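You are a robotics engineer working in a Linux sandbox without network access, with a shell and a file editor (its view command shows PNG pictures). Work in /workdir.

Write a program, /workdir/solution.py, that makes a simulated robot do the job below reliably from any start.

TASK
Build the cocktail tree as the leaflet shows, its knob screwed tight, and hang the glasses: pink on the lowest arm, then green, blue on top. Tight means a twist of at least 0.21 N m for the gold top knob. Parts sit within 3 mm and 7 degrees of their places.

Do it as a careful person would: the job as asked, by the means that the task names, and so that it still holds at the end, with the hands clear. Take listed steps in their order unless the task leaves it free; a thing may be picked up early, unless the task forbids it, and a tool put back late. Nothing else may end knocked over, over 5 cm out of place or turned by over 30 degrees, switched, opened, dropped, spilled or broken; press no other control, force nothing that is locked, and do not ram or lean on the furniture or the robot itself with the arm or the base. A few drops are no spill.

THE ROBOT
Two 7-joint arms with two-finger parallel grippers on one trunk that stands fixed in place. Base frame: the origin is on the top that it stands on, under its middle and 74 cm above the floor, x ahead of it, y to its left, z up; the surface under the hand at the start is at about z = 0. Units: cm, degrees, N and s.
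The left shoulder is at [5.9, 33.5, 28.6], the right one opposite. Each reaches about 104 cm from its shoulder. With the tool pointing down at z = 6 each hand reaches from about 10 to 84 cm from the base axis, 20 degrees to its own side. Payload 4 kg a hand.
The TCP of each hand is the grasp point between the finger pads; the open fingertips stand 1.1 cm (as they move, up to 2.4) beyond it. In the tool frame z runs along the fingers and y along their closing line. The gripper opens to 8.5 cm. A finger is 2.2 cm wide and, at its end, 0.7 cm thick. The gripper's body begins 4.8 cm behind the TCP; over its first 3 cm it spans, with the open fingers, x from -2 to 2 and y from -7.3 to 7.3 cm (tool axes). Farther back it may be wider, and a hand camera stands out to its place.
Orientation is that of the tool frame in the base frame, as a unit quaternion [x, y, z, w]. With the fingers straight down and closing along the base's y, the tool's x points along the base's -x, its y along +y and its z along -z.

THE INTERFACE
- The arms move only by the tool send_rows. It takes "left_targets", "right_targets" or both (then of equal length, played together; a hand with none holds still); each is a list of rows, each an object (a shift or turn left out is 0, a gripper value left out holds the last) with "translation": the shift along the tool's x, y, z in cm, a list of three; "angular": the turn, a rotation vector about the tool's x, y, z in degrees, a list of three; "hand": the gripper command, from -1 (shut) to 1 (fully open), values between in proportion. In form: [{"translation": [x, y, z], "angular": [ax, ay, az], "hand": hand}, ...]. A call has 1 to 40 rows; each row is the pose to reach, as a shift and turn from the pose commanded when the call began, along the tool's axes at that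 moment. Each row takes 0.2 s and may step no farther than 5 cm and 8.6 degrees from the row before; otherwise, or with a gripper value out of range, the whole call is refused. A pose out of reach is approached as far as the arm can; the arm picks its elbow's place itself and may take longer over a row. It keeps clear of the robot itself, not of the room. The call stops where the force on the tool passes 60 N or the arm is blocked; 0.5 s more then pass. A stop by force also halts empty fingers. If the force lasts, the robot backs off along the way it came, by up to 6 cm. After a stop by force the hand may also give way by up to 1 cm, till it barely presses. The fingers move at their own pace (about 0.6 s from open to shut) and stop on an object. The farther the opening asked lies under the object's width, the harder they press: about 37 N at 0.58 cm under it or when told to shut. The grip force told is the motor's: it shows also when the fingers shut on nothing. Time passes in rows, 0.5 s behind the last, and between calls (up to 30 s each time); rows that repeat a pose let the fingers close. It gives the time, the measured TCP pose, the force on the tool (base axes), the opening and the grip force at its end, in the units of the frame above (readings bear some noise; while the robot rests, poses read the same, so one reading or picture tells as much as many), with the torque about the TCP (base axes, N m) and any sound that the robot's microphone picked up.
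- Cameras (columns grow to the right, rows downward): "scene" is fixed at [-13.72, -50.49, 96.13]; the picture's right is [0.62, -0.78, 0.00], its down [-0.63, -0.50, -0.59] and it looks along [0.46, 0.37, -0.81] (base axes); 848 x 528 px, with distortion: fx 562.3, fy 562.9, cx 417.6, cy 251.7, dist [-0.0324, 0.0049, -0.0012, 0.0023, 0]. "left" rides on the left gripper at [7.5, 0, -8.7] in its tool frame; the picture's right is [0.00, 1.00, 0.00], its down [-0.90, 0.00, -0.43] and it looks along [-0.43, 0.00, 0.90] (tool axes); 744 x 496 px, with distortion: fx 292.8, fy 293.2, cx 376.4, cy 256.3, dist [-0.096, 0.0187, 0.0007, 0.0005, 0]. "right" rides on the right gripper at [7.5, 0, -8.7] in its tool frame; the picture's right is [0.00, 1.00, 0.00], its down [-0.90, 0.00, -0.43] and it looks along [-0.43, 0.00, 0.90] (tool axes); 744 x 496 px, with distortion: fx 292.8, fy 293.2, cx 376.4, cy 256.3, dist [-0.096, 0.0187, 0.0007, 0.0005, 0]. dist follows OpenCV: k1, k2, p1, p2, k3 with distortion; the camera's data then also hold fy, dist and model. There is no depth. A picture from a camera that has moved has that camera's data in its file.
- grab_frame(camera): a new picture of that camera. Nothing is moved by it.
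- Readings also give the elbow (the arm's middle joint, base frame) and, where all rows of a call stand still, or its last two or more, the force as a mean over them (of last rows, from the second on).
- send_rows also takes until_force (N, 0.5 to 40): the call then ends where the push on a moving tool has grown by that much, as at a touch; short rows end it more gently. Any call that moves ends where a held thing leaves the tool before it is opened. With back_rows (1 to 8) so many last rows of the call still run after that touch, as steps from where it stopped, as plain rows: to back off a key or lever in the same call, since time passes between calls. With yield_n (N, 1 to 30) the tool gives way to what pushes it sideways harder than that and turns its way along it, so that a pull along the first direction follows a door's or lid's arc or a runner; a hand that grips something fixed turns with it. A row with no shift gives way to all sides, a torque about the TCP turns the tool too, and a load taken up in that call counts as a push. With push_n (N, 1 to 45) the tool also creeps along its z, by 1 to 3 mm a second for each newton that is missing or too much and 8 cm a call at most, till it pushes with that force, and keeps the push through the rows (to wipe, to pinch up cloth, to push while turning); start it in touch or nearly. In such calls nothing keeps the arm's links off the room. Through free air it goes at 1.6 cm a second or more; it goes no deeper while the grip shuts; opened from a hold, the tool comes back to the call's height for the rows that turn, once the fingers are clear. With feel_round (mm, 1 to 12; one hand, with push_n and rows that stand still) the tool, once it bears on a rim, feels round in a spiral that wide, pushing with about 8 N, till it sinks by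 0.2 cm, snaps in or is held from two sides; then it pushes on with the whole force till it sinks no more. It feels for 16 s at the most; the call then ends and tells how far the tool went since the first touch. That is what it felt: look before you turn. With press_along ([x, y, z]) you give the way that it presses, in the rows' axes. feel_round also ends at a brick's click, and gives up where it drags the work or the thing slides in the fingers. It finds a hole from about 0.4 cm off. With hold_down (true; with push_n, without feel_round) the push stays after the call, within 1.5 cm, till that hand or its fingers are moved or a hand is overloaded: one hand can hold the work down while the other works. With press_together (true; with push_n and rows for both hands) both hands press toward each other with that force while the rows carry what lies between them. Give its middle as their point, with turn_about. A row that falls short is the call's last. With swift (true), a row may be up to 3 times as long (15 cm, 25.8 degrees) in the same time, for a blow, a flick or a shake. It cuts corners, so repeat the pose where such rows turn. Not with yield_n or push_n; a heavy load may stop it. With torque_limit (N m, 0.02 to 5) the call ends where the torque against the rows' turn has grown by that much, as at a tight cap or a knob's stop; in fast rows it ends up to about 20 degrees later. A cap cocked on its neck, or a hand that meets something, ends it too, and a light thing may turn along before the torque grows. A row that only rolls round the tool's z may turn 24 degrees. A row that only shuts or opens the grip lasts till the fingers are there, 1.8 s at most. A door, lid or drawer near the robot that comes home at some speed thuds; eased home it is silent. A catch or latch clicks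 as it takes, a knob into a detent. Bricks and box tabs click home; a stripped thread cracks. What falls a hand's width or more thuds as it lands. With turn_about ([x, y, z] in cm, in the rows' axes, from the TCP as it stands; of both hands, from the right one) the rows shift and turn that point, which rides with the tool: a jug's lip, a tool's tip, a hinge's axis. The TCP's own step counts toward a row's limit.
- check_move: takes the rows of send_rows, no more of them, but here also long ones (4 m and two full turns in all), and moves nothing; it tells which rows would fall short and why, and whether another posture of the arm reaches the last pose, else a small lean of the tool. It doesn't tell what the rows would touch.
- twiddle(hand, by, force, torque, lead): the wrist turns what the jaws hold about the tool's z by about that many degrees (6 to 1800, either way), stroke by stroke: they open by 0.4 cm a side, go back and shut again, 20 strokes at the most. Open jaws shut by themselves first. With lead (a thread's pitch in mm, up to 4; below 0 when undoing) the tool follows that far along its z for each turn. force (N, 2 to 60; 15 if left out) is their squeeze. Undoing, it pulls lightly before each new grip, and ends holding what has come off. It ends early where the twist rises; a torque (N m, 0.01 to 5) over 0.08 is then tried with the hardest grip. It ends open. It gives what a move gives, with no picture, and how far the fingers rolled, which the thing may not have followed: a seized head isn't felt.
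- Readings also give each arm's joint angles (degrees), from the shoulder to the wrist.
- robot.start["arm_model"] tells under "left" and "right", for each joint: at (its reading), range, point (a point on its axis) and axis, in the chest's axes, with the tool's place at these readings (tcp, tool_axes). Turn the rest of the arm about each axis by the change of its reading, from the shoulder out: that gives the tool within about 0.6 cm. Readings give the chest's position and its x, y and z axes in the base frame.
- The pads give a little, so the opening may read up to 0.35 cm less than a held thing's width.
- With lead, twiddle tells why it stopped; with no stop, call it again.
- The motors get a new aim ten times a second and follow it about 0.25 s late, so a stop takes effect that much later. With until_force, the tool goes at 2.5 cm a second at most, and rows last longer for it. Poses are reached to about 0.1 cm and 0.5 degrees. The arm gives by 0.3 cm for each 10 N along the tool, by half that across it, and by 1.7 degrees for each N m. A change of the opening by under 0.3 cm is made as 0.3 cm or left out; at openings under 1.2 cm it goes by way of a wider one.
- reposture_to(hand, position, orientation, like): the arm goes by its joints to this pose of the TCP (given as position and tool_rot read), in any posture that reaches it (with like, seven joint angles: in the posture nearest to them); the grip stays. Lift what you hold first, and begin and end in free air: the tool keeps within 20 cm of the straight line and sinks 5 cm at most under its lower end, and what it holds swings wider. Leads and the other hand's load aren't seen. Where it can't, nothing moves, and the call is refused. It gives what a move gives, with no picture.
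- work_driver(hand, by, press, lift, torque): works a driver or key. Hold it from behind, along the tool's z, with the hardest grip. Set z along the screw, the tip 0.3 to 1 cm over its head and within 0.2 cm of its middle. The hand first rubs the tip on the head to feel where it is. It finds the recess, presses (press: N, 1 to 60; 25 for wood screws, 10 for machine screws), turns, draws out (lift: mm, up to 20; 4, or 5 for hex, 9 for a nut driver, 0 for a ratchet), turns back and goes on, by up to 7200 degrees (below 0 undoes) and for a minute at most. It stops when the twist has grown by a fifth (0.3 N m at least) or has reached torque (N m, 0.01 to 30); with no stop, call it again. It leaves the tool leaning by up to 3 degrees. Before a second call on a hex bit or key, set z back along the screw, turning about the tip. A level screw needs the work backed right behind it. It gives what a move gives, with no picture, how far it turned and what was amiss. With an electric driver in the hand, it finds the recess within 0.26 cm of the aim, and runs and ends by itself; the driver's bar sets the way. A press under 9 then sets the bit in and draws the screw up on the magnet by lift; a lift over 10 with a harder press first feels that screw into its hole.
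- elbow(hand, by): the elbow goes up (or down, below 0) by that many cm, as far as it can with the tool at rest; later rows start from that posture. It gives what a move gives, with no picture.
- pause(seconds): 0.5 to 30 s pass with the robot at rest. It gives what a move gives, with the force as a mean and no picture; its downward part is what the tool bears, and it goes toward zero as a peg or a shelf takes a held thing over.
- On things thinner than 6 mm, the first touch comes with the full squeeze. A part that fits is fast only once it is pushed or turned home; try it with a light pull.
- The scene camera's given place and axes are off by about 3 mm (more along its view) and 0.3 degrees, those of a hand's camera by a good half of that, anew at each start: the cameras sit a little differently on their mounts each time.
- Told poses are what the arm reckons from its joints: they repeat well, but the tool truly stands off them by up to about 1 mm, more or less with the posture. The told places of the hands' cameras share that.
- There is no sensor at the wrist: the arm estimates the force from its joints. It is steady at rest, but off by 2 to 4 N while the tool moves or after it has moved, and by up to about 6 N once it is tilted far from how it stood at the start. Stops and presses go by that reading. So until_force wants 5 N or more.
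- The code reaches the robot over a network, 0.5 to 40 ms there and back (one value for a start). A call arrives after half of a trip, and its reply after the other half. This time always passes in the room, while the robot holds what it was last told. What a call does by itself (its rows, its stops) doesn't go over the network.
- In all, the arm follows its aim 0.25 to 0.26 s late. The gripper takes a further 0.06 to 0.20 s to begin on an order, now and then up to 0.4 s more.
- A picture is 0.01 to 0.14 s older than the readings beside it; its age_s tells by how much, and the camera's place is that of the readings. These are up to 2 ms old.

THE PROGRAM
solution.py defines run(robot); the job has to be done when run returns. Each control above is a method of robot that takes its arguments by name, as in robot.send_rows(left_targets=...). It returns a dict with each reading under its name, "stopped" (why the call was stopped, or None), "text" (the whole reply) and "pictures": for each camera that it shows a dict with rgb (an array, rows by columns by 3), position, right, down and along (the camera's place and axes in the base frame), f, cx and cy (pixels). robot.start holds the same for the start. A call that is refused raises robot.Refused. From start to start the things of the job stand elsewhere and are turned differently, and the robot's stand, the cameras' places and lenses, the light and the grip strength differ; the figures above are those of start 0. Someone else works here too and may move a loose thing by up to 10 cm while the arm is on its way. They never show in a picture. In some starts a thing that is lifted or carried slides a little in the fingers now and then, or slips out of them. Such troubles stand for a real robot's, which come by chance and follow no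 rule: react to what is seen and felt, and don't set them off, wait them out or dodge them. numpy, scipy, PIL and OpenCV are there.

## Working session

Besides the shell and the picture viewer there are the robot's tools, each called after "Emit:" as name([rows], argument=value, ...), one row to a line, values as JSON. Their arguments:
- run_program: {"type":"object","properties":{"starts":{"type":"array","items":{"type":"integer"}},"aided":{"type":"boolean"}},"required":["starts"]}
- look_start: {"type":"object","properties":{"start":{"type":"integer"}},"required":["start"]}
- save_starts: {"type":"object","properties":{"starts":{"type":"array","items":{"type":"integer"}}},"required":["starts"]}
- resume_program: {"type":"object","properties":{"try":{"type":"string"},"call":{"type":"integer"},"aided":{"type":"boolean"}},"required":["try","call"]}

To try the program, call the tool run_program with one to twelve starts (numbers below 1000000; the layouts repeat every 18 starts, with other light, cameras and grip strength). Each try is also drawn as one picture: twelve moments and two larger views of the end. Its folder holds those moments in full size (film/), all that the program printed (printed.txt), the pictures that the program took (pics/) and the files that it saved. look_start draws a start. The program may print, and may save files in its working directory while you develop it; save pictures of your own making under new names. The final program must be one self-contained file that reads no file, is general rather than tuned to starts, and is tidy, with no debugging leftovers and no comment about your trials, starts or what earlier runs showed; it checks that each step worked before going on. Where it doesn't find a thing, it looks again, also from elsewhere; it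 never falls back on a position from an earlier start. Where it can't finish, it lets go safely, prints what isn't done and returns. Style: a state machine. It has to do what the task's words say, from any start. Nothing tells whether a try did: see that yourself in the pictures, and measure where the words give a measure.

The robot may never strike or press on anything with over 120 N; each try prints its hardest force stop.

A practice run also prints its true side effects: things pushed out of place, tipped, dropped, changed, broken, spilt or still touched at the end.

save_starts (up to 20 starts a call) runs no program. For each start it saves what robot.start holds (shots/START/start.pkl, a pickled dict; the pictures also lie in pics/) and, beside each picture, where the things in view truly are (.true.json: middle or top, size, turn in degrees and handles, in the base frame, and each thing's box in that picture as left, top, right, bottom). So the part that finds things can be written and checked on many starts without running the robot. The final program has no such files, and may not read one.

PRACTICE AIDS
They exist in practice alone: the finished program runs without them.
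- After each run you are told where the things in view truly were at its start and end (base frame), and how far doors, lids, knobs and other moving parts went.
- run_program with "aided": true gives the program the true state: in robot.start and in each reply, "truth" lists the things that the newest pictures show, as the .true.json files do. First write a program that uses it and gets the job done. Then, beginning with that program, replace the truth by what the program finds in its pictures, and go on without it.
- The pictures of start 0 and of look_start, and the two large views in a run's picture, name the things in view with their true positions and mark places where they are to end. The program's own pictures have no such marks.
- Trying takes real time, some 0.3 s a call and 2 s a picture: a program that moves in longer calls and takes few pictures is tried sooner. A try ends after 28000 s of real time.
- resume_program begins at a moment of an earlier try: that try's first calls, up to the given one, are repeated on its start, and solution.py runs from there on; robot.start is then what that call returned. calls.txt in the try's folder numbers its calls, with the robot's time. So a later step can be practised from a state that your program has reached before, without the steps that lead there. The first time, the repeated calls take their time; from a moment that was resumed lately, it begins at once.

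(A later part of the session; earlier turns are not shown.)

```bash
cd /workdir; cat src/10_model.py src/15_looks.py src/20_plan.py
```

```text
"""Builds the cocktail tree: spacer, arm, spacer, arm, spacer, arm, knob, then the glasses.

Lengths are in cm and angles in degrees. A pose is a 4 x 4 matrix in the base frame. A part's own
frame has its origin in the middle of its underside, z up, and x along a tree arm.
"""
from contextlib import suppress
from dataclasses import dataclass, field

import cv2
import numpy as np
from scipy import ndimage
from scipy.spatial.transform import Rotation

# ---------------------------------------------------------------- the kit

BASE_RADIUS, BASE_TOP = 7.47, 2.4
POST_RADIUS, POST_SHOULDER, STUD_FOOT, STUD_TOP, STUD_RADIUS = 0.808, 18.9, 19.5, 20.7, 0.4
SPACER_RADIUS, SPACER_HEIGHT = 1.23, 4.5
ARM_HEIGHT, BAR_HALF_WIDTH, HUB_RADIUS = 1.2, 0.58, 1.55
RING_DISTANCE, RING_RADIUS, RING_BORE = 8.5, 2.67, 2.2
KNOB_RADIUS, KNOB_HEIGHT, THREAD_LENGTH = 1.58, 4.3, 0.74
GLASS_RADIUS, GLASS_HEIGHT, GLASS_SHOULDER = 2.9, 6.6, 2.8
LEVEL_HEIGHT, LEVEL_TURN = SPACER_HEIGHT + ARM_HEIGHT, 60.0
LEAFLET_WIDTH, LEAFLET_DEPTH, LEAFLET_HEIGHT = 42.0, 19.3, 26.5
LEAFLET_SLOPE = 0.577   # of its face: back for each cm up
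THREAD_PITCH, TIGHT_TORQUE = 1.25, 0.35     # mm, and N m with a margin over the 0.21 asked
COLOURS = ("pink", "green", "blue")
KIT = {"spacer": 3, "arm": 3, "knob": 1, "pink": 2, "green": 2, "blue": 2}
HANDS = ("left", "right")
FULL_OPENING = 8.52
HOVER = 2.5     # a held part is lowered by feel from so high over what it could meet
CAMERA_PLACE = np.array([7.5, 0.0, -8.7])   # in the tool frame
UP = np.array([0.0, 0.0, 1.0])


@dataclass(frozen=True)
class Shape:
    """How a kind of part is held, and the room that it takes."""
    radius: float
    height: float
    width: float        # between the pads
    opening: float      # of the fingers, before and after the hold
    pad_depth: float    # from the fingertips back to the grip point
    play: float         # how far over its seat the hand may stop: the part may have slid down in the fingers
    grips: list         # (x, z, tilt), best first: the grip point in the part's frame, and the tool's tilt
    balls: list         # (x, y, z, radius) that cover the part
    lying: tuple = ()   # when it lies on its side: the height of its middle, and the lean of its axis


def polygon(sides):
    """A regular outline of radius 1 with a side facing x."""
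    angles = (np.arange(sides) + 0.5) * 2 * np.pi / sides
    return np.stack([np.cos(angles), np.sin(angles)], 1)


GLASS = Shape(GLASS_RADIUS, GLASS_HEIGHT, width=5.7, opening=8.0, pad_depth=1.4, play=2.4, lying=(2.5, 83),
              grips=[(0, 6.1, tilt) for tilt in (-30, -15, -45, 0, 20, 42, 65)],
              balls=[(0, 0, 1.5, 2.1), (0, 0, 3.8, 2.7)] + [(x, y, 5.7, 1.3) for x, y in 1.8 * polygon(8)])
SHAPES = {
    "spacer": Shape(SPACER_RADIUS, SPACER_HEIGHT, width=2.45, opening=4.6, pad_depth=1.2, play=3.0,
                    grips=[(0, 2.8, tilt) for tilt in (-45, -55, -25, 0, 25, 45, 65)], lying=(SPACER_RADIUS, 90),
                    balls=[(0, 0, 1.0, 1.45), (0, 0, 2.25, 1.3), (0, 0, 3.5, 1.45)]),
    "arm": Shape(RING_DISTANCE + RING_RADIUS, ARM_HEIGHT, width=1.2, opening=3.4, pad_depth=0.3, play=0.4,
                 grips=[(4, 0.75, tilt) for tilt in (-20, -32, -8, 10, 35)] + [(-4, 0.75, tilt) for tilt in (0, 20, 40)],
                 balls=[(x, 0, 0.6, 0.9) for x in np.arange(-6, 6.1, 1.5)]
                 + [(end * RING_DISTANCE + x, y, 0.6, 0.8) for end in (-1, 1) for x, y in 2.2 * polygon(10)]),
    "knob": Shape(KNOB_RADIUS, KNOB_HEIGHT, width=3.12, opening=5.4, pad_depth=1.2, play=3.0,
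                  grips=[(0, 2.7, tilt) for tilt in (0, -20, 20, -42, 42, 65)], lying=(KNOB_RADIUS, 90),
                  balls=[(0, 0, 1.1, 1.5), (0, 0, 2.7, 1.8)]),
    **dict.fromkeys(COLOURS, GLASS),
}


# ---------------------------------------------------------------- poses

def unit(v):
    v = np.asarray(v, float)
    return v / np.maximum(np.linalg.norm(v, axis=-1, keepdims=True), 1e-9)


def make_pose(position=(0, 0, 0), turn=(0, 0, 0)):
    """A pose from a position and a rotation vector or matrix."""
    pose = np.eye(4)
    turn = np.asarray(turn, float)
    pose[:3, :3] = turn if turn.ndim == 2 else Rotation.from_rotvec(turn, degrees=True).as_matrix()
    pose[:3, 3] = position
    return pose


def upright(position, yaw=0.0):
    return make_pose(position, (0, 0, yaw))


def shifted(pose, by):
    pose = np.array(pose)
    pose[..., :3, 3] += by
    return pose


def carry(pose, points):
    """Points given in a pose's frame, in the frame outside it; poses may be stacked."""
    return np.asarray(points, float) @ np.swapaxes(pose[..., :3, :3], -1, -2) + pose[..., None, :3, 3]


def apart(first, second):
    """How far two poses lie apart, in cm and in degrees."""
    return np.linalg.norm(first[:3, 3] - second[:3, 3]), np.linalg.norm(turn_of(np.linalg.inv(first) @ second))


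def alike(poses, pose):
    """Whether poses, which may be stacked, are much the same as another."""
    change = np.linalg.inv(pose) @ poses
    return (np.linalg.norm(change[..., :3, 3], axis=-1) < 3) & (np.linalg.norm(turn_of(change), axis=-1) < 25)


def turn_of(pose):
    return Rotation.from_matrix(pose[..., :3, :3]).as_rotvec(degrees=True)


def yaw_of(pose):
    return np.degrees(np.arctan2(pose[1, 0], pose[0, 0]))


def lean_of(pose):
    return np.degrees(np.arccos(np.clip(pose[2, 2], -1, 1)))


def heading(yaw):
    return np.array([np.cos(np.radians(yaw)), np.sin(np.radians(yaw)), 0.0])


def wrap(angle, period=360.0):
    return (angle + period / 2) % period - period / 2


def tool_pose(position, camera_side, tilt):
    """The tool pointing down, its camera toward the yaw camera_side, then tilted; below 0 the camera goes down."""
    down = upright(position, camera_side) @ make_pose(turn=(180, 0, 0))
    return down @ make_pose(turn=(0, tilt, 0))


# ---------------------------------------------------------------- the robot's build

def fingertip(opening):
    """How far the fingertips stand beyond the TCP: they swing forward as they shut."""
    return min(2.4, np.sqrt(5.715 ** 2 - (opening / 2 - 0.5) ** 2) - 3.2)


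def hand_balls(opening):
    """Balls (x, y, z, radius) in the tool frame that cover the gripper, its camera and the wrist."""
    tip, half = fingertip(opening), opening / 2
    knuckle = np.array([half + 2.1, tip - 5.0])
    crank = np.array([6.2, -6.6 - 0.2 * opening])
    quarter = [(0.65, half + 0.4, tip - 0.45, 0.45)]
    quarter += [(0.4, half + 0.75, tip - back, 0.75) for back in (1.4, 2.5, 3.6)]
    quarter += [(0.8, *(knuckle + share * (crank - knuckle)), 1.1) for share in (0, 0.5, 1)]
    quarter += [(0.8, half + 0.6, tip - 4.8, 1.0), (0.8, half / 2 + 1.2, tip / 2 - 6.2, 1.1)]
    balls = [(sx * x, sy * y, z, r) for x, y, z, r in quarter for sx in (-1, 1) for sy in (-1, 1)]
    balls += [(0, y, -6.7, 2.0) for y in (-1.2, 1.2)] + [(0, y, -8.6, 2.1) for y in (-2.4, 2.4)]
    balls += [(0, 0, z, 4.0) for z in (-11.7, -14.5, -17.5, -21)]
    balls += [(-4.2, y, z, 1.5) for y in (-0.8, 0.8) for z in (-8.9, -11)]
    balls += [(8.1, 0, -9.7, 2.1), (5.3, 0, -11, 1.2)] + [(5.6, y, -15, 2.5) for y in (-2.8, 0, 2.8)]
    return np.array(balls)


def place_balls(pose, balls):
    balls = np.asarray(balls, float)
    centres = carry(pose, balls[:, :3])
    return np.concatenate([centres, np.broadcast_to(balls[:, 3:], centres.shape[:-1] + (1,))], -1)


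def joint_turns(axis, angles):
    """Stacked rotation matrices about one axis."""
    return Rotation.from_rotvec(np.outer(angles, axis), degrees=True).as_matrix()


class Kinematics:
    """One arm's joints, from the model that the robot tells."""
    # (from, to, share of the way, radius) between shoulder 0, elbow 1, wrist 2 and TCP 3
    LINK_BALLS = np.array([(0, 1, 0.3, 6.5), (0, 1, 0.47, 6.3), (0, 1, 0.65, 6.0), (0, 1, 0.82, 6.5),
                           (0, 1, 1.0, 7.0), (1, 2, 0.22, 6.3), (1, 2, 0.44, 5.4), (1, 2, 0.64, 5.0),
                           (1, 2, 0.82, 5.4), (1, 2, 1.0, 6.0), (2, 3, 0.18, 5.0)])

    def __init__(self, start, hand):
        model = start["arm_model"][hand]
        back = make_pose(start["chest position"], np.array(start["chest axes"]).T)
        self.axes, self.points = [], []
        for axis, point, angle in zip(unit(model["axis"]), np.array(model["point"]), model["at"]):
            self.axes.append(back[:3, :3] @ axis)
            self.points.append(carry(back, [point])[0])
            back = back @ make_pose(point, -angle * axis) @ make_pose(-point)
        self.tool = back @ make_pose(model["tcp"], Rotation.from_matrix(np.array(model["tool_axes"]).T).as_matrix())
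        self.low, self.high = np.array(model["range"]).T
        self.signs = np.sign([axis[1 if joint % 2 else 2] for joint, axis in enumerate(self.axes)])
        self.shoulder = np.array([*self.points[0][:2], self.points[1][2]])
        self.lengths = np.diff([self.points[1][2], self.points[3][2], self.points[5][2], self.tool[2, 3]])

    def forward(self, joints):
        """Tool poses, joint points and joint axes for stacked joint angles."""
        joints = np.atleast_2d(joints)
        frame = np.tile(np.eye(4), (len(joints), 1, 1))
        points, axes = [], []
        for axis, point, angles in zip(self.axes, self.points, joints.T):
            points.append(frame[:, :3, :3] @ point + frame[:, :3, 3])
            axes.append(frame[:, :3, :3] @ axis)
            step = np.tile(np.eye(4), (len(joints), 1, 1))
            step[:, :3, :3] = joint_turns(axis, angles)
            step[:, :3, 3] = point - step[:, :3, :3] @ point
            frame = frame @ step
        return frame @ self.tool, np.stack(points, 1), np.stack(axes, 1)

    def link_balls(self, joints):
        """Balls that cover the upper arm and the forearm, and the tool poses."""
        tools, points, _ = self.forward(joints)
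        corners = np.concatenate([points[:, [1, 3, 5]], tools[:, None, :3, 3]], 1)
        first, second = (corners[:, self.LINK_BALLS[:, k].astype(int)] for k in (0, 1))
        centres = first + self.LINK_BALLS[:, 2:3] * (second - first)
        radii = np.broadcast_to(self.LINK_BALLS[:, 3:], centres.shape[:-1] + (1,))
        return np.concatenate([centres, radii], -1), tools

    def follow(self, joints, poses, rounds=3):
        """The joint angles that reach the poses by the least change, and whether they do."""
        joints = np.array(joints, float)
        for left in range(rounds, -1, -1):
            tools, points, axes = self.forward(joints)
            miss = np.hstack([(poses[:, :3, 3] - tools[:, :3, 3]) / 30,
                              np.radians(turn_of(poses[:, :3, :3] @ np.swapaxes(tools[:, :3, :3], 1, 2)))])
            if not left:
                return joints, np.linalg.norm(miss, axis=1) < 0.004
            rates = np.concatenate([np.cross(axes, tools[:, None, :3, 3] - points) / 30, axes], 2)
            square = np.swapaxes(rates, 1, 2) @ rates + 1e-4 * np.eye(6)
            joints += np.degrees(rates @ np.linalg.solve(square, miss[..., None]))[..., 0]

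    def room(self, joints):
        """Degrees left to the nearest end of a joint's range."""
        return np.minimum(joints - self.low, self.high - joints).min(-1)

    def postures(self, poses, swivels=(0, -22, 22, -48, 48)):
        """Joint angles for tool poses: (index of the pose, elbow swivel from straight up, angles)."""
        upper, fore, hand = self.lengths
        index = np.repeat(np.arange(len(poses)), len(swivels))
        swivel = np.tile(np.array(swivels, float), len(poses))
        span = poses[index, :3, 3] - hand * poses[index, :3, 2] - self.shoulder
        length = np.linalg.norm(span, axis=1)
        near = (length < upper + fore - 1.0) & (length > 24.5)
        if not near.any():
            return index[near], swivel[near], np.zeros((0, 7))
        index, swivel, span, length = index[near], swivel[near], span[near], length[near, None]
        along = span / length
        rise = unit(UP - along * along[:, 2:])
        foot = (upper ** 2 - fore ** 2 + length ** 2) / (2 * length)
        angle = np.radians(swivel)[:, None]
        elbow = foot * along + np.sqrt(upper ** 2 - foot ** 2) * (np.cos(angle) * rise + np.sin(angle) * np.cross(rise, along))

        def aim(frame, direction, side):
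            x, y, z = np.einsum("nji,nj->in", frame, unit(direction))
            swing, bend = np.degrees([np.arctan2(side * y, side * x), side * np.arccos(np.clip(z, -1, 1))])
            return [swing, bend], frame @ joint_turns(UP, swing) @ joint_turns((0, 1, 0), bend)

        found = []
        for shoulder_side in (1, -1):
            first, frame = aim(np.tile(np.eye(3), (len(index), 1, 1)), elbow, shoulder_side)
            second, frame = aim(frame, span - elbow, 1)
            for wrist_side in (1, -1):
                third, last = aim(frame, poses[index, :3, 2], wrist_side)
                roll = np.swapaxes(last, 1, 2) @ poses[index, :3, :3] @ self.tool[:3, :3].T
                found.append(np.stack(first + second + third + [np.degrees(np.arctan2(roll[:, 1, 0], roll[:, 0, 0]))], 1))
        joints = np.vstack(found) * self.signs
        index, swivel = np.tile(index, 4), np.tile(swivel, 4)
        keep = (self.room(joints) > 0) & (np.abs(joints[:, 2]) < 110) & (np.abs(joints[:, 4]) < 125)
        if not keep.any():
            return index[keep], swivel[keep], joints[keep]
        joints, reached = self.follow(joints[keep], poses[index[keep]])
        return index[keep][reached], swivel[keep][reached], joints[reached]


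# ---------------------------------------------------------------- how things look

def solid(*profile):
    """Closes a profile of (radius, height) over the axis."""
    return [(0, profile[0][1]), *profile, (0, profile[-1][1])]


def tube(bore, radius, height):
    return [(bore, 0), (radius, 0), (radius, height), (bore, height)]


def sweep(colour, outline, profile, pose=np.eye(4)):
    """A closed surface as a grid of corners: an outline, scaled along a profile of (scale, height)."""
    ends = np.array(profile + profile[:1], float)
    levels = np.vstack([np.linspace(first, second, int(np.linalg.norm(second - first) / 2.6) + 1, endpoint=False)
                        for first, second in zip(ends, ends[1:])])
    flat = levels[:, None, :1] * outline
    return colour, carry(pose, np.concatenate([flat, np.broadcast_to(levels[:, None, 1:], flat[..., :1].shape)], -1))


def glass_surfaces(colour):
    return [sweep(colour, polygon(32), solid((1.63, 0), (1.95, GLASS_SHOULDER - 0.1), (2.5, GLASS_SHOULDER),
                                             (GLASS_RADIUS, GLASS_HEIGHT)))]


def pad_surfaces(opening):
    """The two finger pads, in the tool frame."""
    bend = np.radians(np.linspace(0, 90, 5))
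    corner = np.stack([0.5 + 0.6 * np.cos(bend), 0.6 * np.sin(bend) - 0.6], 1)
    outline = np.vstack([(1.1, -3.7), (1.1, -2.1), corner, corner[::-1] * (-1, 1), (-1.1, -2.1), (-1.1, -3.7)])
    return [sweep("black", outline + (0, 1.8), solid((1, 0), (1, 0.7)), make_pose((0, y, fingertip(opening) - 1.8), (90, 0, 0)))
< truncated lines 308-367 >
... the visible outline, with their outward normals in the picture and their tints."""
        numbers, facing = self.paint(view, pose)
        front = facing[self.sides]
        rim = front[:, 0] != front[:, 1]
        edges = np.where(front[rim, :1, None], self.edges[rim], self.edges[rim, ::-1])
        ends = view.project(carry(pose, edges))
        run = ends[:, 1] - ends[:, 0]
        lengths = np.where(view.shows(ends).any(1), np.minimum(np.linalg.norm(run, axis=1), 200), 0)
        reached = np.concatenate([[0], np.cumsum(lengths)])
        marks = np.arange(0.5, reached[-1], OUTLINE_STEP)
        which = np.searchsorted(reached, marks) - 1
        share = ((marks - reached[which]) / lengths[which])[:, None]
        points = edges[which, 0] + share * (edges[which, 1] - edges[which, 0])
        normals, tints = unit(run[which] @ [[0, 1], [-1, 0]]), self.tints[self.sides[rim][which, 0]]

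        beside = view.project(carry(pose, points)) + 1.7 * normals
        behind = numbers[view.index(beside)]
        eye = carry(np.linalg.inv(pose), [view.origin])
        farther = np.linalg.norm(self.middles[behind] - eye, axis=1) > np.linalg.norm(points - eye, axis=1) + 1
        seen = view.shows(beside) & (tints != NO_TINT) & ((behind < 0) | (farther & (self.tints[behind] != tints)))
        return points[seen], normals[seen], tints[seen]


MESHES = {kind: Mesh(surfaces) for kind, surfaces in SURFACES.items()}


# ---------------------------------------------------------------- what is in the way

@dataclass(eq=False)
class Thing:
    """A part of the kit, or the tree's base."""
    kind: str
    pose: np.ndarray
    anchor: "Thing" = None      # what carries it on the tree: the base, or an arm

    def middle(self):
        return carry(self.pose, [(0, 0, BASE_TOP / 2 if self.kind == "base" else SHAPES[self.kind].height / 2)])[0]

    def cover(self):
        """Tinted balls that cover it in a picture."""
        if self.kind != "base":
            return tinted(place_balls(self.pose, SHAPES[self.kind].balls), MESHES[self.kind].tints[0])
        disc = [(*radius * corner, 1.2, 1.7) for radius in (2, 4, 6) for corner in polygon(3 * radius)]
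        post = [(0, 0, z, 0.9) for z in np.arange(BASE_TOP, STUD_TOP, 1.1)]
        return np.vstack([tinted(place_balls(self.pose, disc), BLACK), tinted(place_balls(self.pose, post), GOLD)])

    def gap(self, thing):
        """Roughly the free distance to another thing; well below 0 if both claim the same place."""
        balls = self.cover()
        return (ball_gaps(balls[:, :3], thing.cover()[:, :4]) - balls[:, 3]).min()

    def solids(self, margin):
        """Upright rounded slabs that cover it: (x0, y0, x1, y1, radius, bottom, top, margin)."""
        def slab(first, second, radius, bottom, top):
            (x0, y0, z0), (x1, y1, z1) = carry(self.pose, [first, second])
            return x0, y0, x1, y1, radius, min(z0, z1) + bottom, max(z0, z1) + top, margin

        def disc(x, radius, bottom, top):
            return slab((x, 0, 0), (x, 0, 0), radius, bottom, top)

        if self.kind == "base":
            return [disc(0, BASE_RADIUS, 0, BASE_TOP), disc(0, POST_RADIUS, 0, STUD_TOP)]
        shape = SHAPES[self.kind]
        if self.kind == "arm":
            return [slab((-6, 0, 0), (6, 0, 0), BAR_HALF_WIDTH, 0, ARM_HEIGHT), disc(0, HUB_RADIUS, 0, ARM_HEIGHT),
                    disc(-RING_DISTANCE, RING_RADIUS, 0, ARM_HEIGHT), disc(RING_DISTANCE, RING_RADIUS, 0, ARM_HEIGHT)]
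        if lean_of(self.pose) > 30:
            return [slab((0, 0, 0.5), (0, 0, shape.height - 0.5), shape.radius, -shape.radius, shape.radius)]
        return [disc(0, shape.radius, 0, shape.height)]


@dataclass
class Room:
    """The walls behind and to the left of the table, and the leaflets' poses (middle of the front edge)."""
    back: float
    side: float
    leaflets: list
    clutter: list = field(default_factory=list)     # solids over what is no part of the kit

    def leaflet_faces(self):
        """For each leaflet the planes (outward normal, offset) of the wedge that it fills."""
        slope = unit([-1, 0, LEAFLET_SLOPE])
        faces = np.array([(*slope, 0), (0, 1, 0, LEAFLET_WIDTH / 2), (0, -1, 0, LEAFLET_WIDTH / 2),
                          (0, 0, 1, LEAFLET_HEIGHT), (1, 0, 0, LEAFLET_DEPTH), (-1, 0, 0, 0)])
        normals = [faces[:, :3] @ pose[:3, :3].T for pose in self.leaflets]
        return [(n, faces[:, 3] + n @ pose[:3, 3]) for n, pose in zip(normals, self.leaflets)]


MAST_SOLIDS = [(0, 0, 0, 0, 5.05, 0, 6.3, 0.4), (0, 0, 0, 0, 3.3, 6.3, 9.2, 0.4), (-9, 0, 5.7, 0, 1.7, 9.1, 11, 0.4),
               *((-10, y, 6.5, y, 1.0, 9.1, 11, 0.4) for y in (-1.7, 1.7))]
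MAST_BALLS = ([(-0.2 - 0.254 * (z - 10), 0, z, 2.3) for z in range(12, 90, 3)]
              + [(-12, y, 83, 7.5) for y in (-4, 4)])


class Obstacles:
    """All that a moving arm must keep clear of. Slack is the distance less the margin due to a thing."""
    TABLE_MARGIN, WALL_MARGIN, ROBOT_MARGIN, FAR = 0.1, 1.2, 1.5, 7.0

    def __init__(self, room, supports, solids, balls):
        """The table and the supports are what a load may rest on."""
        self.room = room
        self.solids = np.array(supports + solids, np.float32)
        self.balls = np.array(balls, np.float32)
        self.faces = room.leaflet_faces()
        self.bearing = [0] + [3 + len(self.faces) + k for k in range(len(supports))]

    def slack(self, balls):
        """For stacked sets of balls, the slack to each obstacle; FAR where it is plainly ample."""
        balls = balls.astype(np.float32)
        centres, radii = np.ascontiguousarray(balls[..., :3]), balls[..., 3]
        x, y, z = (np.ascontiguousarray(balls[..., k]) for k in range(3))
        low, high = centres.min((0, 1)) - radii.max() - self.FAR, centres.max((0, 1)) + radii.max() + self.FAR
        columns = [z - self.TABLE_MARGIN, self.room.back - x - self.WALL_MARGIN, self.room.side - y - self.WALL_MARGIN]
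        for normals, offsets in self.faces:
            planes = [x * nx + y * ny + z * nz - offset for (nx, ny, nz), offset in zip(normals.tolist(), offsets.tolist())]
            columns.append(np.maximum.reduce(planes) - self.WALL_MARGIN)
        for x0, y0, x1, y1, radius, bottom, top, margin in self.solids:
            if (top < low[2] or min(x0, x1) - radius > high[0] or max(x0, x1) + radius < low[0]
                    or min(y0, y1) - radius > high[1] or max(y0, y1) + radius < low[1]):
                columns.append(None)
                continue
            dx, dy = x - x0, y - y0
            if x0 != x1 or y0 != y1:
                share = np.clip((dx * (x1 - x0) + dy * (y1 - y0)) / ((x1 - x0) ** 2 + (y1 - y0) ** 2), 0, 1)
                dx, dy = dx - share * (x1 - x0), dy - share * (y1 - y0)
            beside, above = np.sqrt(dx * dx + dy * dy) - radius, np.maximum(bottom - z, z - top)
            outside = np.sqrt(np.maximum(beside, 0) ** 2 + np.maximum(above, 0) ** 2)
            columns.append(outside + np.minimum(np.maximum(beside, above), 0) - margin)
        reach = self.balls[:, 3:]
        near = self.balls[((self.balls[:, :3] + reach > low) & (self.balls[:, :3] - reach < high)).all(1)]
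        columns.append(ball_gaps(centres, near) - self.ROBOT_MARGIN if len(near) else None)
        return np.stack([np.full(len(balls), self.FAR) if column is None else (column - radii).min(-1)
                         for column in columns], -1)


def ball_gaps(points, balls):
    """The distance from each point to the nearest ball's surface; both may be stacked."""
    centres = balls[..., :3]
    squares = ((points ** 2).sum(-1)[..., None] - 2 * points @ np.swapaxes(centres, -1, -2)
               + (centres ** 2).sum(-1)[..., None, :])
    return (np.sqrt(np.maximum(squares, 0)) - balls[..., None, :, 3]).min(-1)


def crowding(slack):
    """A cost that grows as things get near, and is infinite where a margin is broken."""
    return np.where(slack.min(-1) > 0, np.exp(-np.clip(slack, 0, 30) / 1.2).sum(-1), np.inf)


# ---------------------------------------------------------------- planning

@dataclass
class Approach:
    """A way to a tool pose: by the joints to its first waypoint, then in straight lines."""
    hand: str
    index: int          # of the goal among those offered
    waypoints: list     # tool poses; the last is the goal
    joints: np.ndarray  # at the first waypoint
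    cost: float


class Planner:
    """Plans the moves of one arm among obstacles, with an optional load (balls in the tool frame)."""
    TRANSIT_SLACK, LINK_ALLOWANCE, JOINT_ROOM = 2.2, 1.2, 6.0

    def __init__(self, hand, kinematics, obstacles, shunned, openings, load=None):
        self.hand, self.kinematics, self.obstacles, self.shunned, self.load = hand, kinematics, obstacles, shunned, load
        self.balls = np.unique(np.vstack([hand_balls(opening) for opening in openings]), axis=0)

    def hand_slack(self, tools, may_rest=False):
        slack = self.obstacles.slack(place_balls(tools, self.balls))
        if self.load is None:
            return slack
        load_slack = self.obstacles.slack(place_balls(tools, self.load))
        if may_rest:
            load_slack[:, self.obstacles.bearing] = np.inf
        return np.minimum(slack, load_slack)

    def link_slack(self, joints):
        """The slack of the links to the obstacles, and of the hand to its own upper arm."""
        links, tools = self.kinematics.link_balls(joints)
        coarse = self.balls[self.balls[:, 3] > 0.7]
        hand = place_balls(tools, coarse if self.load is None else np.vstack([coarse, self.load]))
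        own = (ball_gaps(hand[..., :3], links[:, :5]) - hand[..., 3]).min(-1, keepdims=True)
        return np.hstack([self.obstacles.slack(links[:, 2:]) - self.LINK_ALLOWANCE, own - 1.0]), tools

    def slack(self, joints):
        links, tools = self.link_slack(joints)
        return np.minimum(links.min(1), self.hand_slack(tools).min(1))

    def approaches(self, goals, offsets, costs, now):
        """The feasible approaches to the goals, best first.

        offsets[i] lists the waypoints of goal i as shifts from it, beginning nearest to the goal.
        """
        goals, offsets = np.array(goals), np.array(offsets, float)
        corners = np.concatenate([np.zeros((len(goals), 1, 3)), offsets], 1)
        steps = [corners[:, 0]]
        for first, second in zip(np.swapaxes(corners, 0, 1), np.swapaxes(corners, 0, 1)[1:]):
            count = int(np.ceil(np.linalg.norm(second - first, axis=1).max() / 1.6))
            steps += [first + (second - first) * k / count for k in range(1, count + 1)]
        steps = np.stack(steps, 1)

        alive, least = np.arange(len(goals)), None
        for step in range(steps.shape[1]):
            slack = self.hand_slack(shifted(goals[alive], steps[alive, step]), may_rest=True)
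            least = slack if least is None else np.minimum(least, slack)
            free = least.min(1) > 0
            alive, least, slack = alive[free], least[free], slack[free]
            if not len(alive):
                return []
        hand_cost = np.asarray(costs, float)[alive] + crowding(least) + 1.5 * np.clip(3 - slack.min(1), 0, 3)
        hand_cost += 3 * sum(alike(goals[alive], pose) for pose in self.shunned)

        which, swivel, joints = self.kinematics.postures(goals[alive])
        index, cost = alive[which], hand_cost[which] + np.abs(swivel) / 45
        worst = np.zeros(len(index))
        for step in sorted({*range(0, steps.shape[1], 3), steps.shape[1] - 1}):
            if not len(index):
                return []
            joints, reached = self.kinematics.follow(joints, shifted(goals[index], steps[index, step]))
            room = np.minimum(self.kinematics.room(joints), joints[:, 3] - 16)
            strain = crowding(self.link_slack(joints)[0]) + np.clip(20 - room, 0, 20) / 10
            worst = np.maximum(worst, np.where(reached & (room > self.JOINT_ROOM), strain, np.inf))
            index, cost, joints, worst = (a[np.isfinite(worst)] for a in (index, cost, joints, worst))
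        cost = cost + worst + np.abs(joints - now).max(1, initial=0) / 150
        return [Approach(self.hand, index[k], [shifted(goals[index[k]], s) for s in corners[index[k], ::-1]],
                         joints[k], cost[k]) for k in np.argsort(cost)[:40]]

    def transit(self, start, goal, random):
        """Joint waypoints from start to goal through free air, or None."""
        ends = np.array([start, goal])
        spare = np.minimum(self.slack(ends) - 0.15, self.TRANSIT_SLACK)

        def free(first, second):
            joints = np.linspace(first, second, int(np.abs(second - first).max() / 2.5) + 2)
            away = np.abs(joints[:, None] - ends).max(2)
            needed = np.minimum((spare + away / 15).min(1), self.TRANSIT_SLACK)
            return all((self.slack(joints[k::4]) >= needed[k::4]).all() for k in range(min(4, len(joints))))

        path = [ends[0], ends[1]] if free(*ends) else self._search(ends, free, random)
        if path is None:
            return None
        short = [path[0]]
        while len(path) > 1:
            far = next((k for k in range(len(path) - 1, 1, -1) if free(path[0], path[k])), 1)
            path = path[far:]
            short += self._split(short[-1], path[0])
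        return short[1:]

    def _search(self, ends, free, random):
        """Grows a tree of free moves from each end until the two meet."""
        trees = [[[ends[0]]], [[ends[1]]]]
        for attempt in range(260):
            sample = ends[0] + random.uniform(0, 1, 7) * (ends[1] - ends[0])
            sample += (0.4 + attempt / 130) * random.normal((0, -12, 0, -15, 0, 0, 0), (18, 14, 15, 18, 18, 20, 20))
            sample = np.clip(sample, self.kinematics.low + 8, self.kinematics.high - 8)
            joined = []
            for tree in trees:
                nearest = min(tree, key=lambda path: np.abs(path[-1] - sample) @ (3, 3, 2, 2, 1, 1, 0.4))
                for share in (1, 0.35):
                    point = nearest[-1] + share * (sample - nearest[-1])
                    if free(nearest[-1], point):
                        tree.append(nearest + [point])
                        joined += [tree[-1]] if share == 1 else []
                        break
            if len(joined) == 2:
                return joined[0] + joined[1][-2::-1]
        return None

    def _split(self, first, second):
        """Cuts a joint move into pieces over which the tool neither strays nor sinks much."""
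        track = self.kinematics.forward(np.linspace(first, second, 15))[0][:, :3, 3]
        stray = np.linalg.norm(track - np.linspace(track[0], track[-1], 15), axis=1).max()
        if stray < 14 and track[:, 2].min() > track[[0, -1], 2].min() - 3:
            return [second]
        middle = (first + second) / 2
        return self._split(first, middle) + self._split(middle, second)
```

```bash
cd /workdir; cat src/30_motion.py src/35_bench.py
```

```text
# ---------------------------------------------------------------- moving

class Trouble(Exception):
    """A step did not work out."""


class Body:
    """The robot's two arms: readings, the pose last commanded, and the basic moves."""
    TOUCH = 8.0     # N

    def __init__(self, robot):
        self.robot, self.reading = robot, robot.start
        self.kinematics = {hand: Kinematics(robot.start, hand) for hand in HANDS}
        self.commanded = {hand: self.tool(hand) for hand in HANDS}

    def tool(self, hand):
        turn = Rotation.from_quat(self.reading[hand + "_tool_rot"]).as_matrix()
        return make_pose(self.reading[hand + "_position"], turn)

    def joints(self, hand):
        return np.array(self.reading[hand + "_joint angles"], float)

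    def opening(self, hand):
        return float(np.clip(self.reading[hand + "_finger_gap"], 0, FULL_OPENING))

    def balls(self, hand):
        """Balls that cover an arm and its hand as they stand."""
        links = self.kinematics[hand].link_balls(self.joints(hand))[0][0]
        return np.vstack([links, place_balls(self.tool(hand), hand_balls(self.opening(hand)))])

    def columns(self):
        """The arms' fixed columns and shoulders, as solids."""
        solids = []
        for x, y, z in (k.shoulder for k in self.kinematics.values()):
            solids += [(x, y, x, y, 4.65, 0, z, 0.4), (x - 4, y - 1, x - 4, y + 1, 2.6, 0, 13, 0.4),
                       (x, y, x, y, 5.4, z - 9, z, 0.4), (x, y, x, y, 6.3, z - 5.5, z + 6, 0.4)]
        return solids

    def call(self, control, hand, target, arguments):
        """Runs a control that should leave the hand at target; returns why it stopped early, if it did."""
        try:
            self.reading = getattr(self.robot, control)(**arguments)
        except self.robot.Refused as refusal:
            raise Trouble(f"{control} was refused: {refusal}") from refusal
        stopped = self.reading["stopped"]
        there = target is not None and np.linalg.norm(target[:3, 3] - self.tool(hand)[:3, 3]) < 0.5
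        self.commanded[hand] = target if there and not stopped else self.tool(hand)
        return stopped

    def reaches(self, hand, poses):
        """Whether the arm can take the tool through these poses from where it is."""
        steps = np.linalg.inv(self.commanded[hand]) @ poses
        rows = [{"translation": step[:3, 3].tolist(), "angular": turn_of(step).tolist()} for step in steps]
        return "would fall short" not in self.robot.check_move(**{hand + "_targets": rows})["text"]

    def line(self, hand, target, pace=2.5, **options):
        """Moves the tool in a straight line, pace cm a row; returns why it stopped early, if it did."""
        start = self.commanded[hand]
        step = np.linalg.inv(start) @ target
        shift, turn = step[:3, 3], turn_of(step)
        count = int(np.ceil(max(min(np.linalg.norm(shift) / pace, 40), np.linalg.norm(turn) / 6, 1)))
        rows = [{"translation": (shift * k / count).tolist(), "angular": (turn * k / count).tolist()}
                for k in range(1, count + 1)]
        stopped = self.call("send_rows", hand, target, {hand + "_targets": rows, **options})
        if stopped and "on the row's line" in stopped:
            way = unit(target[:3, 3] - start[:3, 3])
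            self.commanded[hand] = shifted(start, way * (way @ (self.tool(hand)[:3, 3] - start[:3, 3])))
        if not stopped and np.linalg.norm(target[:3, 3] - self.tool(hand)[:3, 3]) > 1.0:
            return "the move fell short"
        return stopped

    def move(self, hand, target, **options):
        """A straight move that nothing should stop."""
        stopped = self.line(hand, target, **options)
        if stopped:
            raise Trouble(f"the {hand} hand was stopped: {stopped}")

    def settle(self, hand, target):
        """Takes out what the last move has left between the tool and its target."""
        for _ in range(2):
            miss = np.linalg.inv(self.tool(hand)) @ target
            if np.linalg.norm(miss[:3, 3]) < 0.06 and np.linalg.norm(turn_of(miss)) < 0.4:
                return
            self.move(hand, self.commanded[hand] @ miss)

    def slide(self, hand, height):
        """Goes up or down to a height as far as a light force takes it, giving way sideways; tells where it got."""
        x, y, z = self.commanded[hand][:3, 3]
        for _ in range(12):
            before = z
            target = make_pose((x, y, np.clip(height, z - 4.2, z + 4.2)), self.commanded[hand][:3, :3])
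            self.line(hand, target, pace=0.3, until_force=self.TOUCH)
            x, y, z = self.tool(hand)[:3, 3]
            if min(abs(height - z), abs(before - z)) < 0.2:
                break
        return z

    def feel(self, hand):
        """Presses down lightly and feels round for a hole."""
        down = -UP @ self.commanded[hand][:3, :3]
        self.call("send_rows", hand, None, {hand + "_targets": [{}] * 2, "push_n": self.TOUCH, "feel_round": 9,
                                            "press_along": down.tolist()})

    def fingers(self, hand, opening):
        row = {"hand": float(np.clip(2 * opening / FULL_OPENING - 1, -1, 1))}
        return self.call("send_rows", hand, self.commanded[hand], {hand + "_targets": [row] * 3})

    def reposture(self, hand, joints, halvings=3):
        """Goes by the joints to a posture, in halves if the robot finds no way there in one."""
        target = self.kinematics[hand].forward(joints)[0][0]
        try:
            stopped = self.call("reposture_to", hand, target, {
                "hand": hand, "position": target[:3, 3].tolist(), "like": joints.tolist(),
                "orientation": Rotation.from_matrix(target[:3, :3]).as_quat().tolist()})
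        except Trouble:
            if not halvings:
                raise
            self.reposture(hand, (self.joints(hand) + joints) / 2, halvings - 1)
            return self.reposture(hand, joints, halvings - 1)
        if stopped:
            raise Trouble(f"the {hand} arm was stopped on its way: {stopped}")

    def twiddle(self, hand, degrees):
        """Turns the knob, clockwise if degrees is above 0; tells how far, and whether it came tight."""
        stopped = self.call("twiddle", hand, None, {"hand": hand, "by": degrees, "torque": TIGHT_TORQUE,
                                                    "lead": float(np.copysign(THREAD_PITCH, degrees))})
        return abs(self.reading.get("fingers rolled", 0)), "torque" in (stopped or "")
# ---------------------------------------------------------------- what is where, and how to get at it

PARKED = {"left": np.array([-20, 3, 0, 20, 0, 85, 0]), "right": np.array([0, 0, 0, 20, 0, 85, 0])}


def other(hand):
    return HANDS[1 - HANDS.index(hand)]


def grip_on(shape, side, grip):
    """The tool's pose in a part's frame when it holds the part from that side."""
    x, z, tilt = grip
    return upright((0, 0, 0), side) @ tool_pose((x, 0, z), 0, tilt) @ make_pose((0, 0, shape.pad_depth - fingertip(shape.width)))


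def above_table(tool, shape):
    """The tool pose, raised if need be so that the fingertips stay off the table."""
    corners = carry(tool, [(x, 0, fingertip(shape.width)) for x in (-1.1, 1.1)])
    return shifted(tool, UP * max(0.0, 0.25 - corners[:, 2].min()))


@dataclass
class Pick:
    thing: Thing
    approach: Approach
    to_tree: bool       # whether this grip also serves to put the part in its place


class Bench:
    """The room, the tree so far and the loose parts."""

    def __init__(self, body):
        self.body = body
        self.room = None
        self.base, self.base_found = Thing("base", np.eye(4)), False
        self.steps = []         # the leaflet's parts in their order, each where it is to end
        self.fitted = []        # those of them that are there
        self.loose = []
        self.held = None        # the kind of part that is in a hand
        self.shunned = {hand: [] for hand in HANDS}     # tool poses at which a hand had trouble

    def tree(self):
        return [self.base] + self.fitted if self.base_found else []

    def things(self):
        return self.tree() + self.loose

    def tree_mesh(self):
        return Mesh([(colour, carry(np.linalg.inv(self.base.pose) @ thing.pose, grid))
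                     for thing in self.tree() for colour, grid in SURFACES[thing.kind]])

    def missing(self, kind):
        """How many things of a kind are not known to be anywhere."""
        if kind == "base":
            return int(not self.base_found)
        return KIT[kind] - sum(thing.kind == kind for thing in self.fitted + self.loose) - (self.held == kind)

    def add(self, thing):
        self.room.clutter = [solid for solid in self.room.clutter if np.linalg.norm(thing.cover()[:, :2] - solid[:2], axis=1).min() > 7]
        if thing.kind == "base":
            self.shift(self.base, upright(thing.pose[:3, 3], yaw_of(self.base.pose)))
            self.base_found = True
        else:
            self.loose.append(thing)

    def shift(self, anchor, pose):
        """Puts the base or an arm at a pose, with all that it carries."""
        change, anchor.pose = pose @ np.linalg.inv(anchor.pose), pose
        for step in self.steps:
            if step.anchor is anchor:
                self.shift(step, change @ step.pose)

    def lay_out(self, first_yaw):
        """Lists the leaflet's steps, with the lowest arm so far turned from the base's own yaw."""
        def on(anchor, kind, position, yaw=0.0):
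            return Thing(kind, anchor.pose @ upright(position, yaw), anchor)

        self.steps = []
        for level in range(3):
            height = BASE_TOP + level * LEVEL_HEIGHT
            self.steps.append(on(self.base, "spacer", height * UP))
            self.steps.append(on(self.base, "arm", (height + SPACER_HEIGHT) * UP, first_yaw + level * LEVEL_TURN))
        self.steps.append(on(self.base, "knob", STUD_FOOT * UP))
        for colour, arm in zip(COLOURS, self.steps[1:6:2]):
            self.steps += [on(arm, colour, (end * RING_DISTANCE, 0, ARM_HEIGHT - GLASS_SHOULDER)) for end in (1, -1)]

    def parked_joints(self, hand):
        return PARKED[hand] * self.body.kinematics[hand].signs

    def obstacles(self, hand, without=None, bearing=(), other_parked=True):
        """What one arm must keep clear of; its load may touch the things that are bearing."""
        supports = [solid for thing in bearing if thing is not without for solid in thing.solids(0.15)]
        solids = [solid for thing in self.things() if thing not in (without, *bearing)
                  for solid in thing.solids(0.6 if thing in self.loose else 0.3)]
        if not self.base_found:
            solids.append((45, -130, 45, 130, 37, 0, STUD_TOP, 0.5))
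        if other_parked:
            links, tools = self.body.kinematics[other(hand)].link_balls(self.parked_joints(other(hand)))
            arm = np.vstack([links[0], place_balls(tools[0], [(0, 0, -3, 8.5), (2, 0, -13, 9)])])
        else:
            arm = self.body.balls(other(hand))
        solids += self.room.clutter + MAST_SOLIDS + self.body.columns()
        return Obstacles(self.room, supports, solids, np.vstack([MAST_BALLS, arm]))

    def planner(self, hand, obstacles, kind=None, hold=None):
        """A planner for the bare hand, or for one that has a part at the pose hold in its frame."""
        openings, load = [self.body.opening(hand)], None
        if kind:
            openings, load = [SHAPES[kind].width, SHAPES[kind].opening], place_balls(hold, SHAPES[kind].balls)
        return Planner(hand, self.body.kinematics[hand], obstacles, self.shunned[hand], openings, load)

    def ways_to_look(self, spot, distance, tilts, rises):
        """Approaches, of either hand, that set its camera so far from a spot with a free line of sight."""
        sight = np.array([(*CAMERA_PLACE[:2], z, 0.3) for z in np.arange(-4, CAMERA_PLACE[2] + distance - 9, 2)]).reshape(-1, 4)
        sides = range(0, 360, 30)
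        goals = [tool_pose(spot, side, tilt) @ make_pose(-CAMERA_PLACE - distance * UP) for tilt in tilts for side in sides]
        costs = np.repeat(np.abs(tilts) / 15, len(sides))
        ways = []
        for hand in HANDS:
            planner = Planner(hand, self.body.kinematics[hand], self.obstacles(hand), self.shunned[hand], [FULL_OPENING],
                              sight if len(sight) else None)
            ways += planner.approaches(goals, [np.outer(rises, UP)] * len(goals), costs, self.body.joints(hand))
        return sorted(ways, key=lambda way: way.cost)

    def ways_to_place(self, hand, hold, step):
        """Approaches that bring a held part to its place on the tree."""
        if step.kind in COLOURS:
            rises, bearing = GLASS_SHOULDER + np.array([(HOVER, 4, 6.5), (HOVER, 6, 12)]), [step.anchor]
        else:
            rises, bearing = [STUD_TOP - step.pose[2, 3] + np.array([HOVER, 3.5, 5])], self.tree()
        yaws = range(0, 360, 180 if step.kind == "arm" else 15)
        goals = [step.pose @ upright((0, 0, 0), yaw) @ np.linalg.inv(hold) for yaw in yaws for _ in rises]
        offsets = [np.outer(rise, UP) for _ in yaws for rise in rises]
        planner = self.planner(hand, self.obstacles(hand, step, bearing), step.kind, hold)
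        return planner.approaches(goals, offsets, np.zeros(len(goals)), self.body.joints(hand))

    def ways_to_set_down(self, hand, kind, hold):
        """Approaches that stand a held part on a free spot of the table, where it is easy to take."""
        shape, obstacles = SHAPES[kind], self.obstacles(hand)
        spots = np.array([(x, y, 0) for x in np.arange(16, self.room.back - 12, 3) for y in np.arange(-33, 34, 3.0)])
        spots = spots + (0, self.base.pose[1, 3] * 0.6, 0)
        probes = np.hstack([spots + 4 * UP, np.zeros((len(spots), 1))])[:, None]
        space = obstacles.slack(probes)[:, 1:].min(1) - shape.radius
        space = np.minimum(space, np.linalg.norm(spots - self.base.pose[:3, 3], axis=1) - 13 - shape.radius)
        reach = np.max([np.abs(np.linalg.norm((spots - k.shoulder)[:, :2], axis=1) - 46)
                        for k in self.body.kinematics.values()], 0)
        costs = np.clip(reach - 15, 0, None) / 4 + np.clip(11 - space, 0, None) / 1.5
        planner, yaws = self.planner(hand, obstacles, kind, hold), range(0, 360, 30)
        for best in np.argsort(costs)[:80].reshape(-1, 8):
            goals = [upright(spots[k], yaw) @ np.linalg.inv(hold) for k in best for yaw in yaws]
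            ways = planner.approaches(goals, [np.outer((HOVER, 6, 11), UP)] * len(goals),
                                      np.repeat(costs[best], len(yaws)), self.body.joints(hand))
            if ways:
                return ways
        return []

    def ways_to_take(self, hand, thing, grip):
        """Approaches that take a loose part: from straight above, or in from the side under an overhang."""
        shape, rest = SHAPES[thing.kind], [thing.pose]
        if thing.kind == "spacer" and lean_of(thing.pose) > 30:
            rest.append(thing.pose @ make_pose((0, 0, shape.height), (180, 0, 0)))
        away = unit((thing.middle() - self.base.middle()) * (1, 1, 0))
        goals, offsets, costs = [], [], []
        for pose in rest:
            for side in range(0, 360, 180 if thing.kind == "arm" else 15):
                tool = pose @ grip_on(shape, side, grip)
                if abs(tool[2, 1]) > 0.1 or tool[2, 2] > -0.3:
                    continue
                back = unit((tool[:3, 0] * 0.1 - tool[:3, 2]) * (1, 1, 0))
                goals += [above_table(tool, shape)] * 4
                offsets += [np.outer((3.5, 7, 11), UP), np.outer((3.5, 9, 19), UP),
                            [1.5 * UP, 3.5 * UP + 7 * back, 12 * UP + 9 * back],
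                            [2.5 * UP, 6.5 * UP + away, 12 * UP + 11 * away]]
                costs += [0, 0.7, 1.5, 2.5]
        if not goals:
            return []
        touching = [near for near in self.loose + [self.base] if near.gap(thing) < 1]
        planner = self.planner(hand, self.obstacles(hand, thing, touching), thing.kind, np.linalg.inv(grip_on(shape, 0, grip)))
        return planner.approaches(goals, offsets, costs, self.body.joints(hand))

    def placing_costs(self, step):
        """For each hand and grip, what it costs to put a part in this place."""
        shape, costs = SHAPES[step.kind], {}
        for hand in HANDS:
            for rank, grip in enumerate(shape.grips):
                ways = self.ways_to_place(hand, np.linalg.inv(above_table(grip_on(shape, 0, grip), shape)), step)
                costs[hand, grip] = 0.5 * rank + (ways[0].cost if ways else np.inf)
        return costs

    def picks(self, step):
        """The ways to take a part for this step, best first; else those that move it, or what hems it in, elsewhere."""
        placing = self.placing_costs(step)
        wanted = [thing for thing in self.loose if thing.kind == step.kind]
        around = [thing for thing in self.loose if any(thing.gap(part) < 9 for part in wanted)]
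        for things, to_tree in ((wanted, True), (wanted, False), (around, False)):
            ranked = []
            for thing in things:
                # What lies near the tree goes first, before the tree overhangs it.
                later = 0.4 * min(np.linalg.norm(thing.middle() - self.base.middle()), 24)
                later = later if thing in wanted else min(thing.gap(part) for part in wanted)
                for hand in HANDS:
                    for rank, grip in enumerate(SHAPES[thing.kind].grips):
                        cost = later + (placing[hand, grip] if to_tree else 0.5 * rank)
                        ways = self.ways_to_take(hand, thing, grip) if np.isfinite(cost) else []
                        ranked += [(cost + way.cost, Pick(thing, way, to_tree)) for way in ways[:3]]
            if ranked:
                return [pick for _, pick in sorted(ranked, key=lambda entry: entry[0])]
        return []

    def choose_layout(self):
        """Turns the design by sixths of a turn so that its arms and glasses have most room."""
        def strain(yaw):
            self.lay_out(yaw)
            total = 0
            for k, step in enumerate(self.steps):
                self.fitted = self.steps[:k]
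                total += min(40, *self.placing_costs(step).values()) if step.kind not in ("spacer", "knob") else 0
            return total

        self.lay_out(min((0.0, 60.0, 120.0), key=strain))
        self.fitted = []
```

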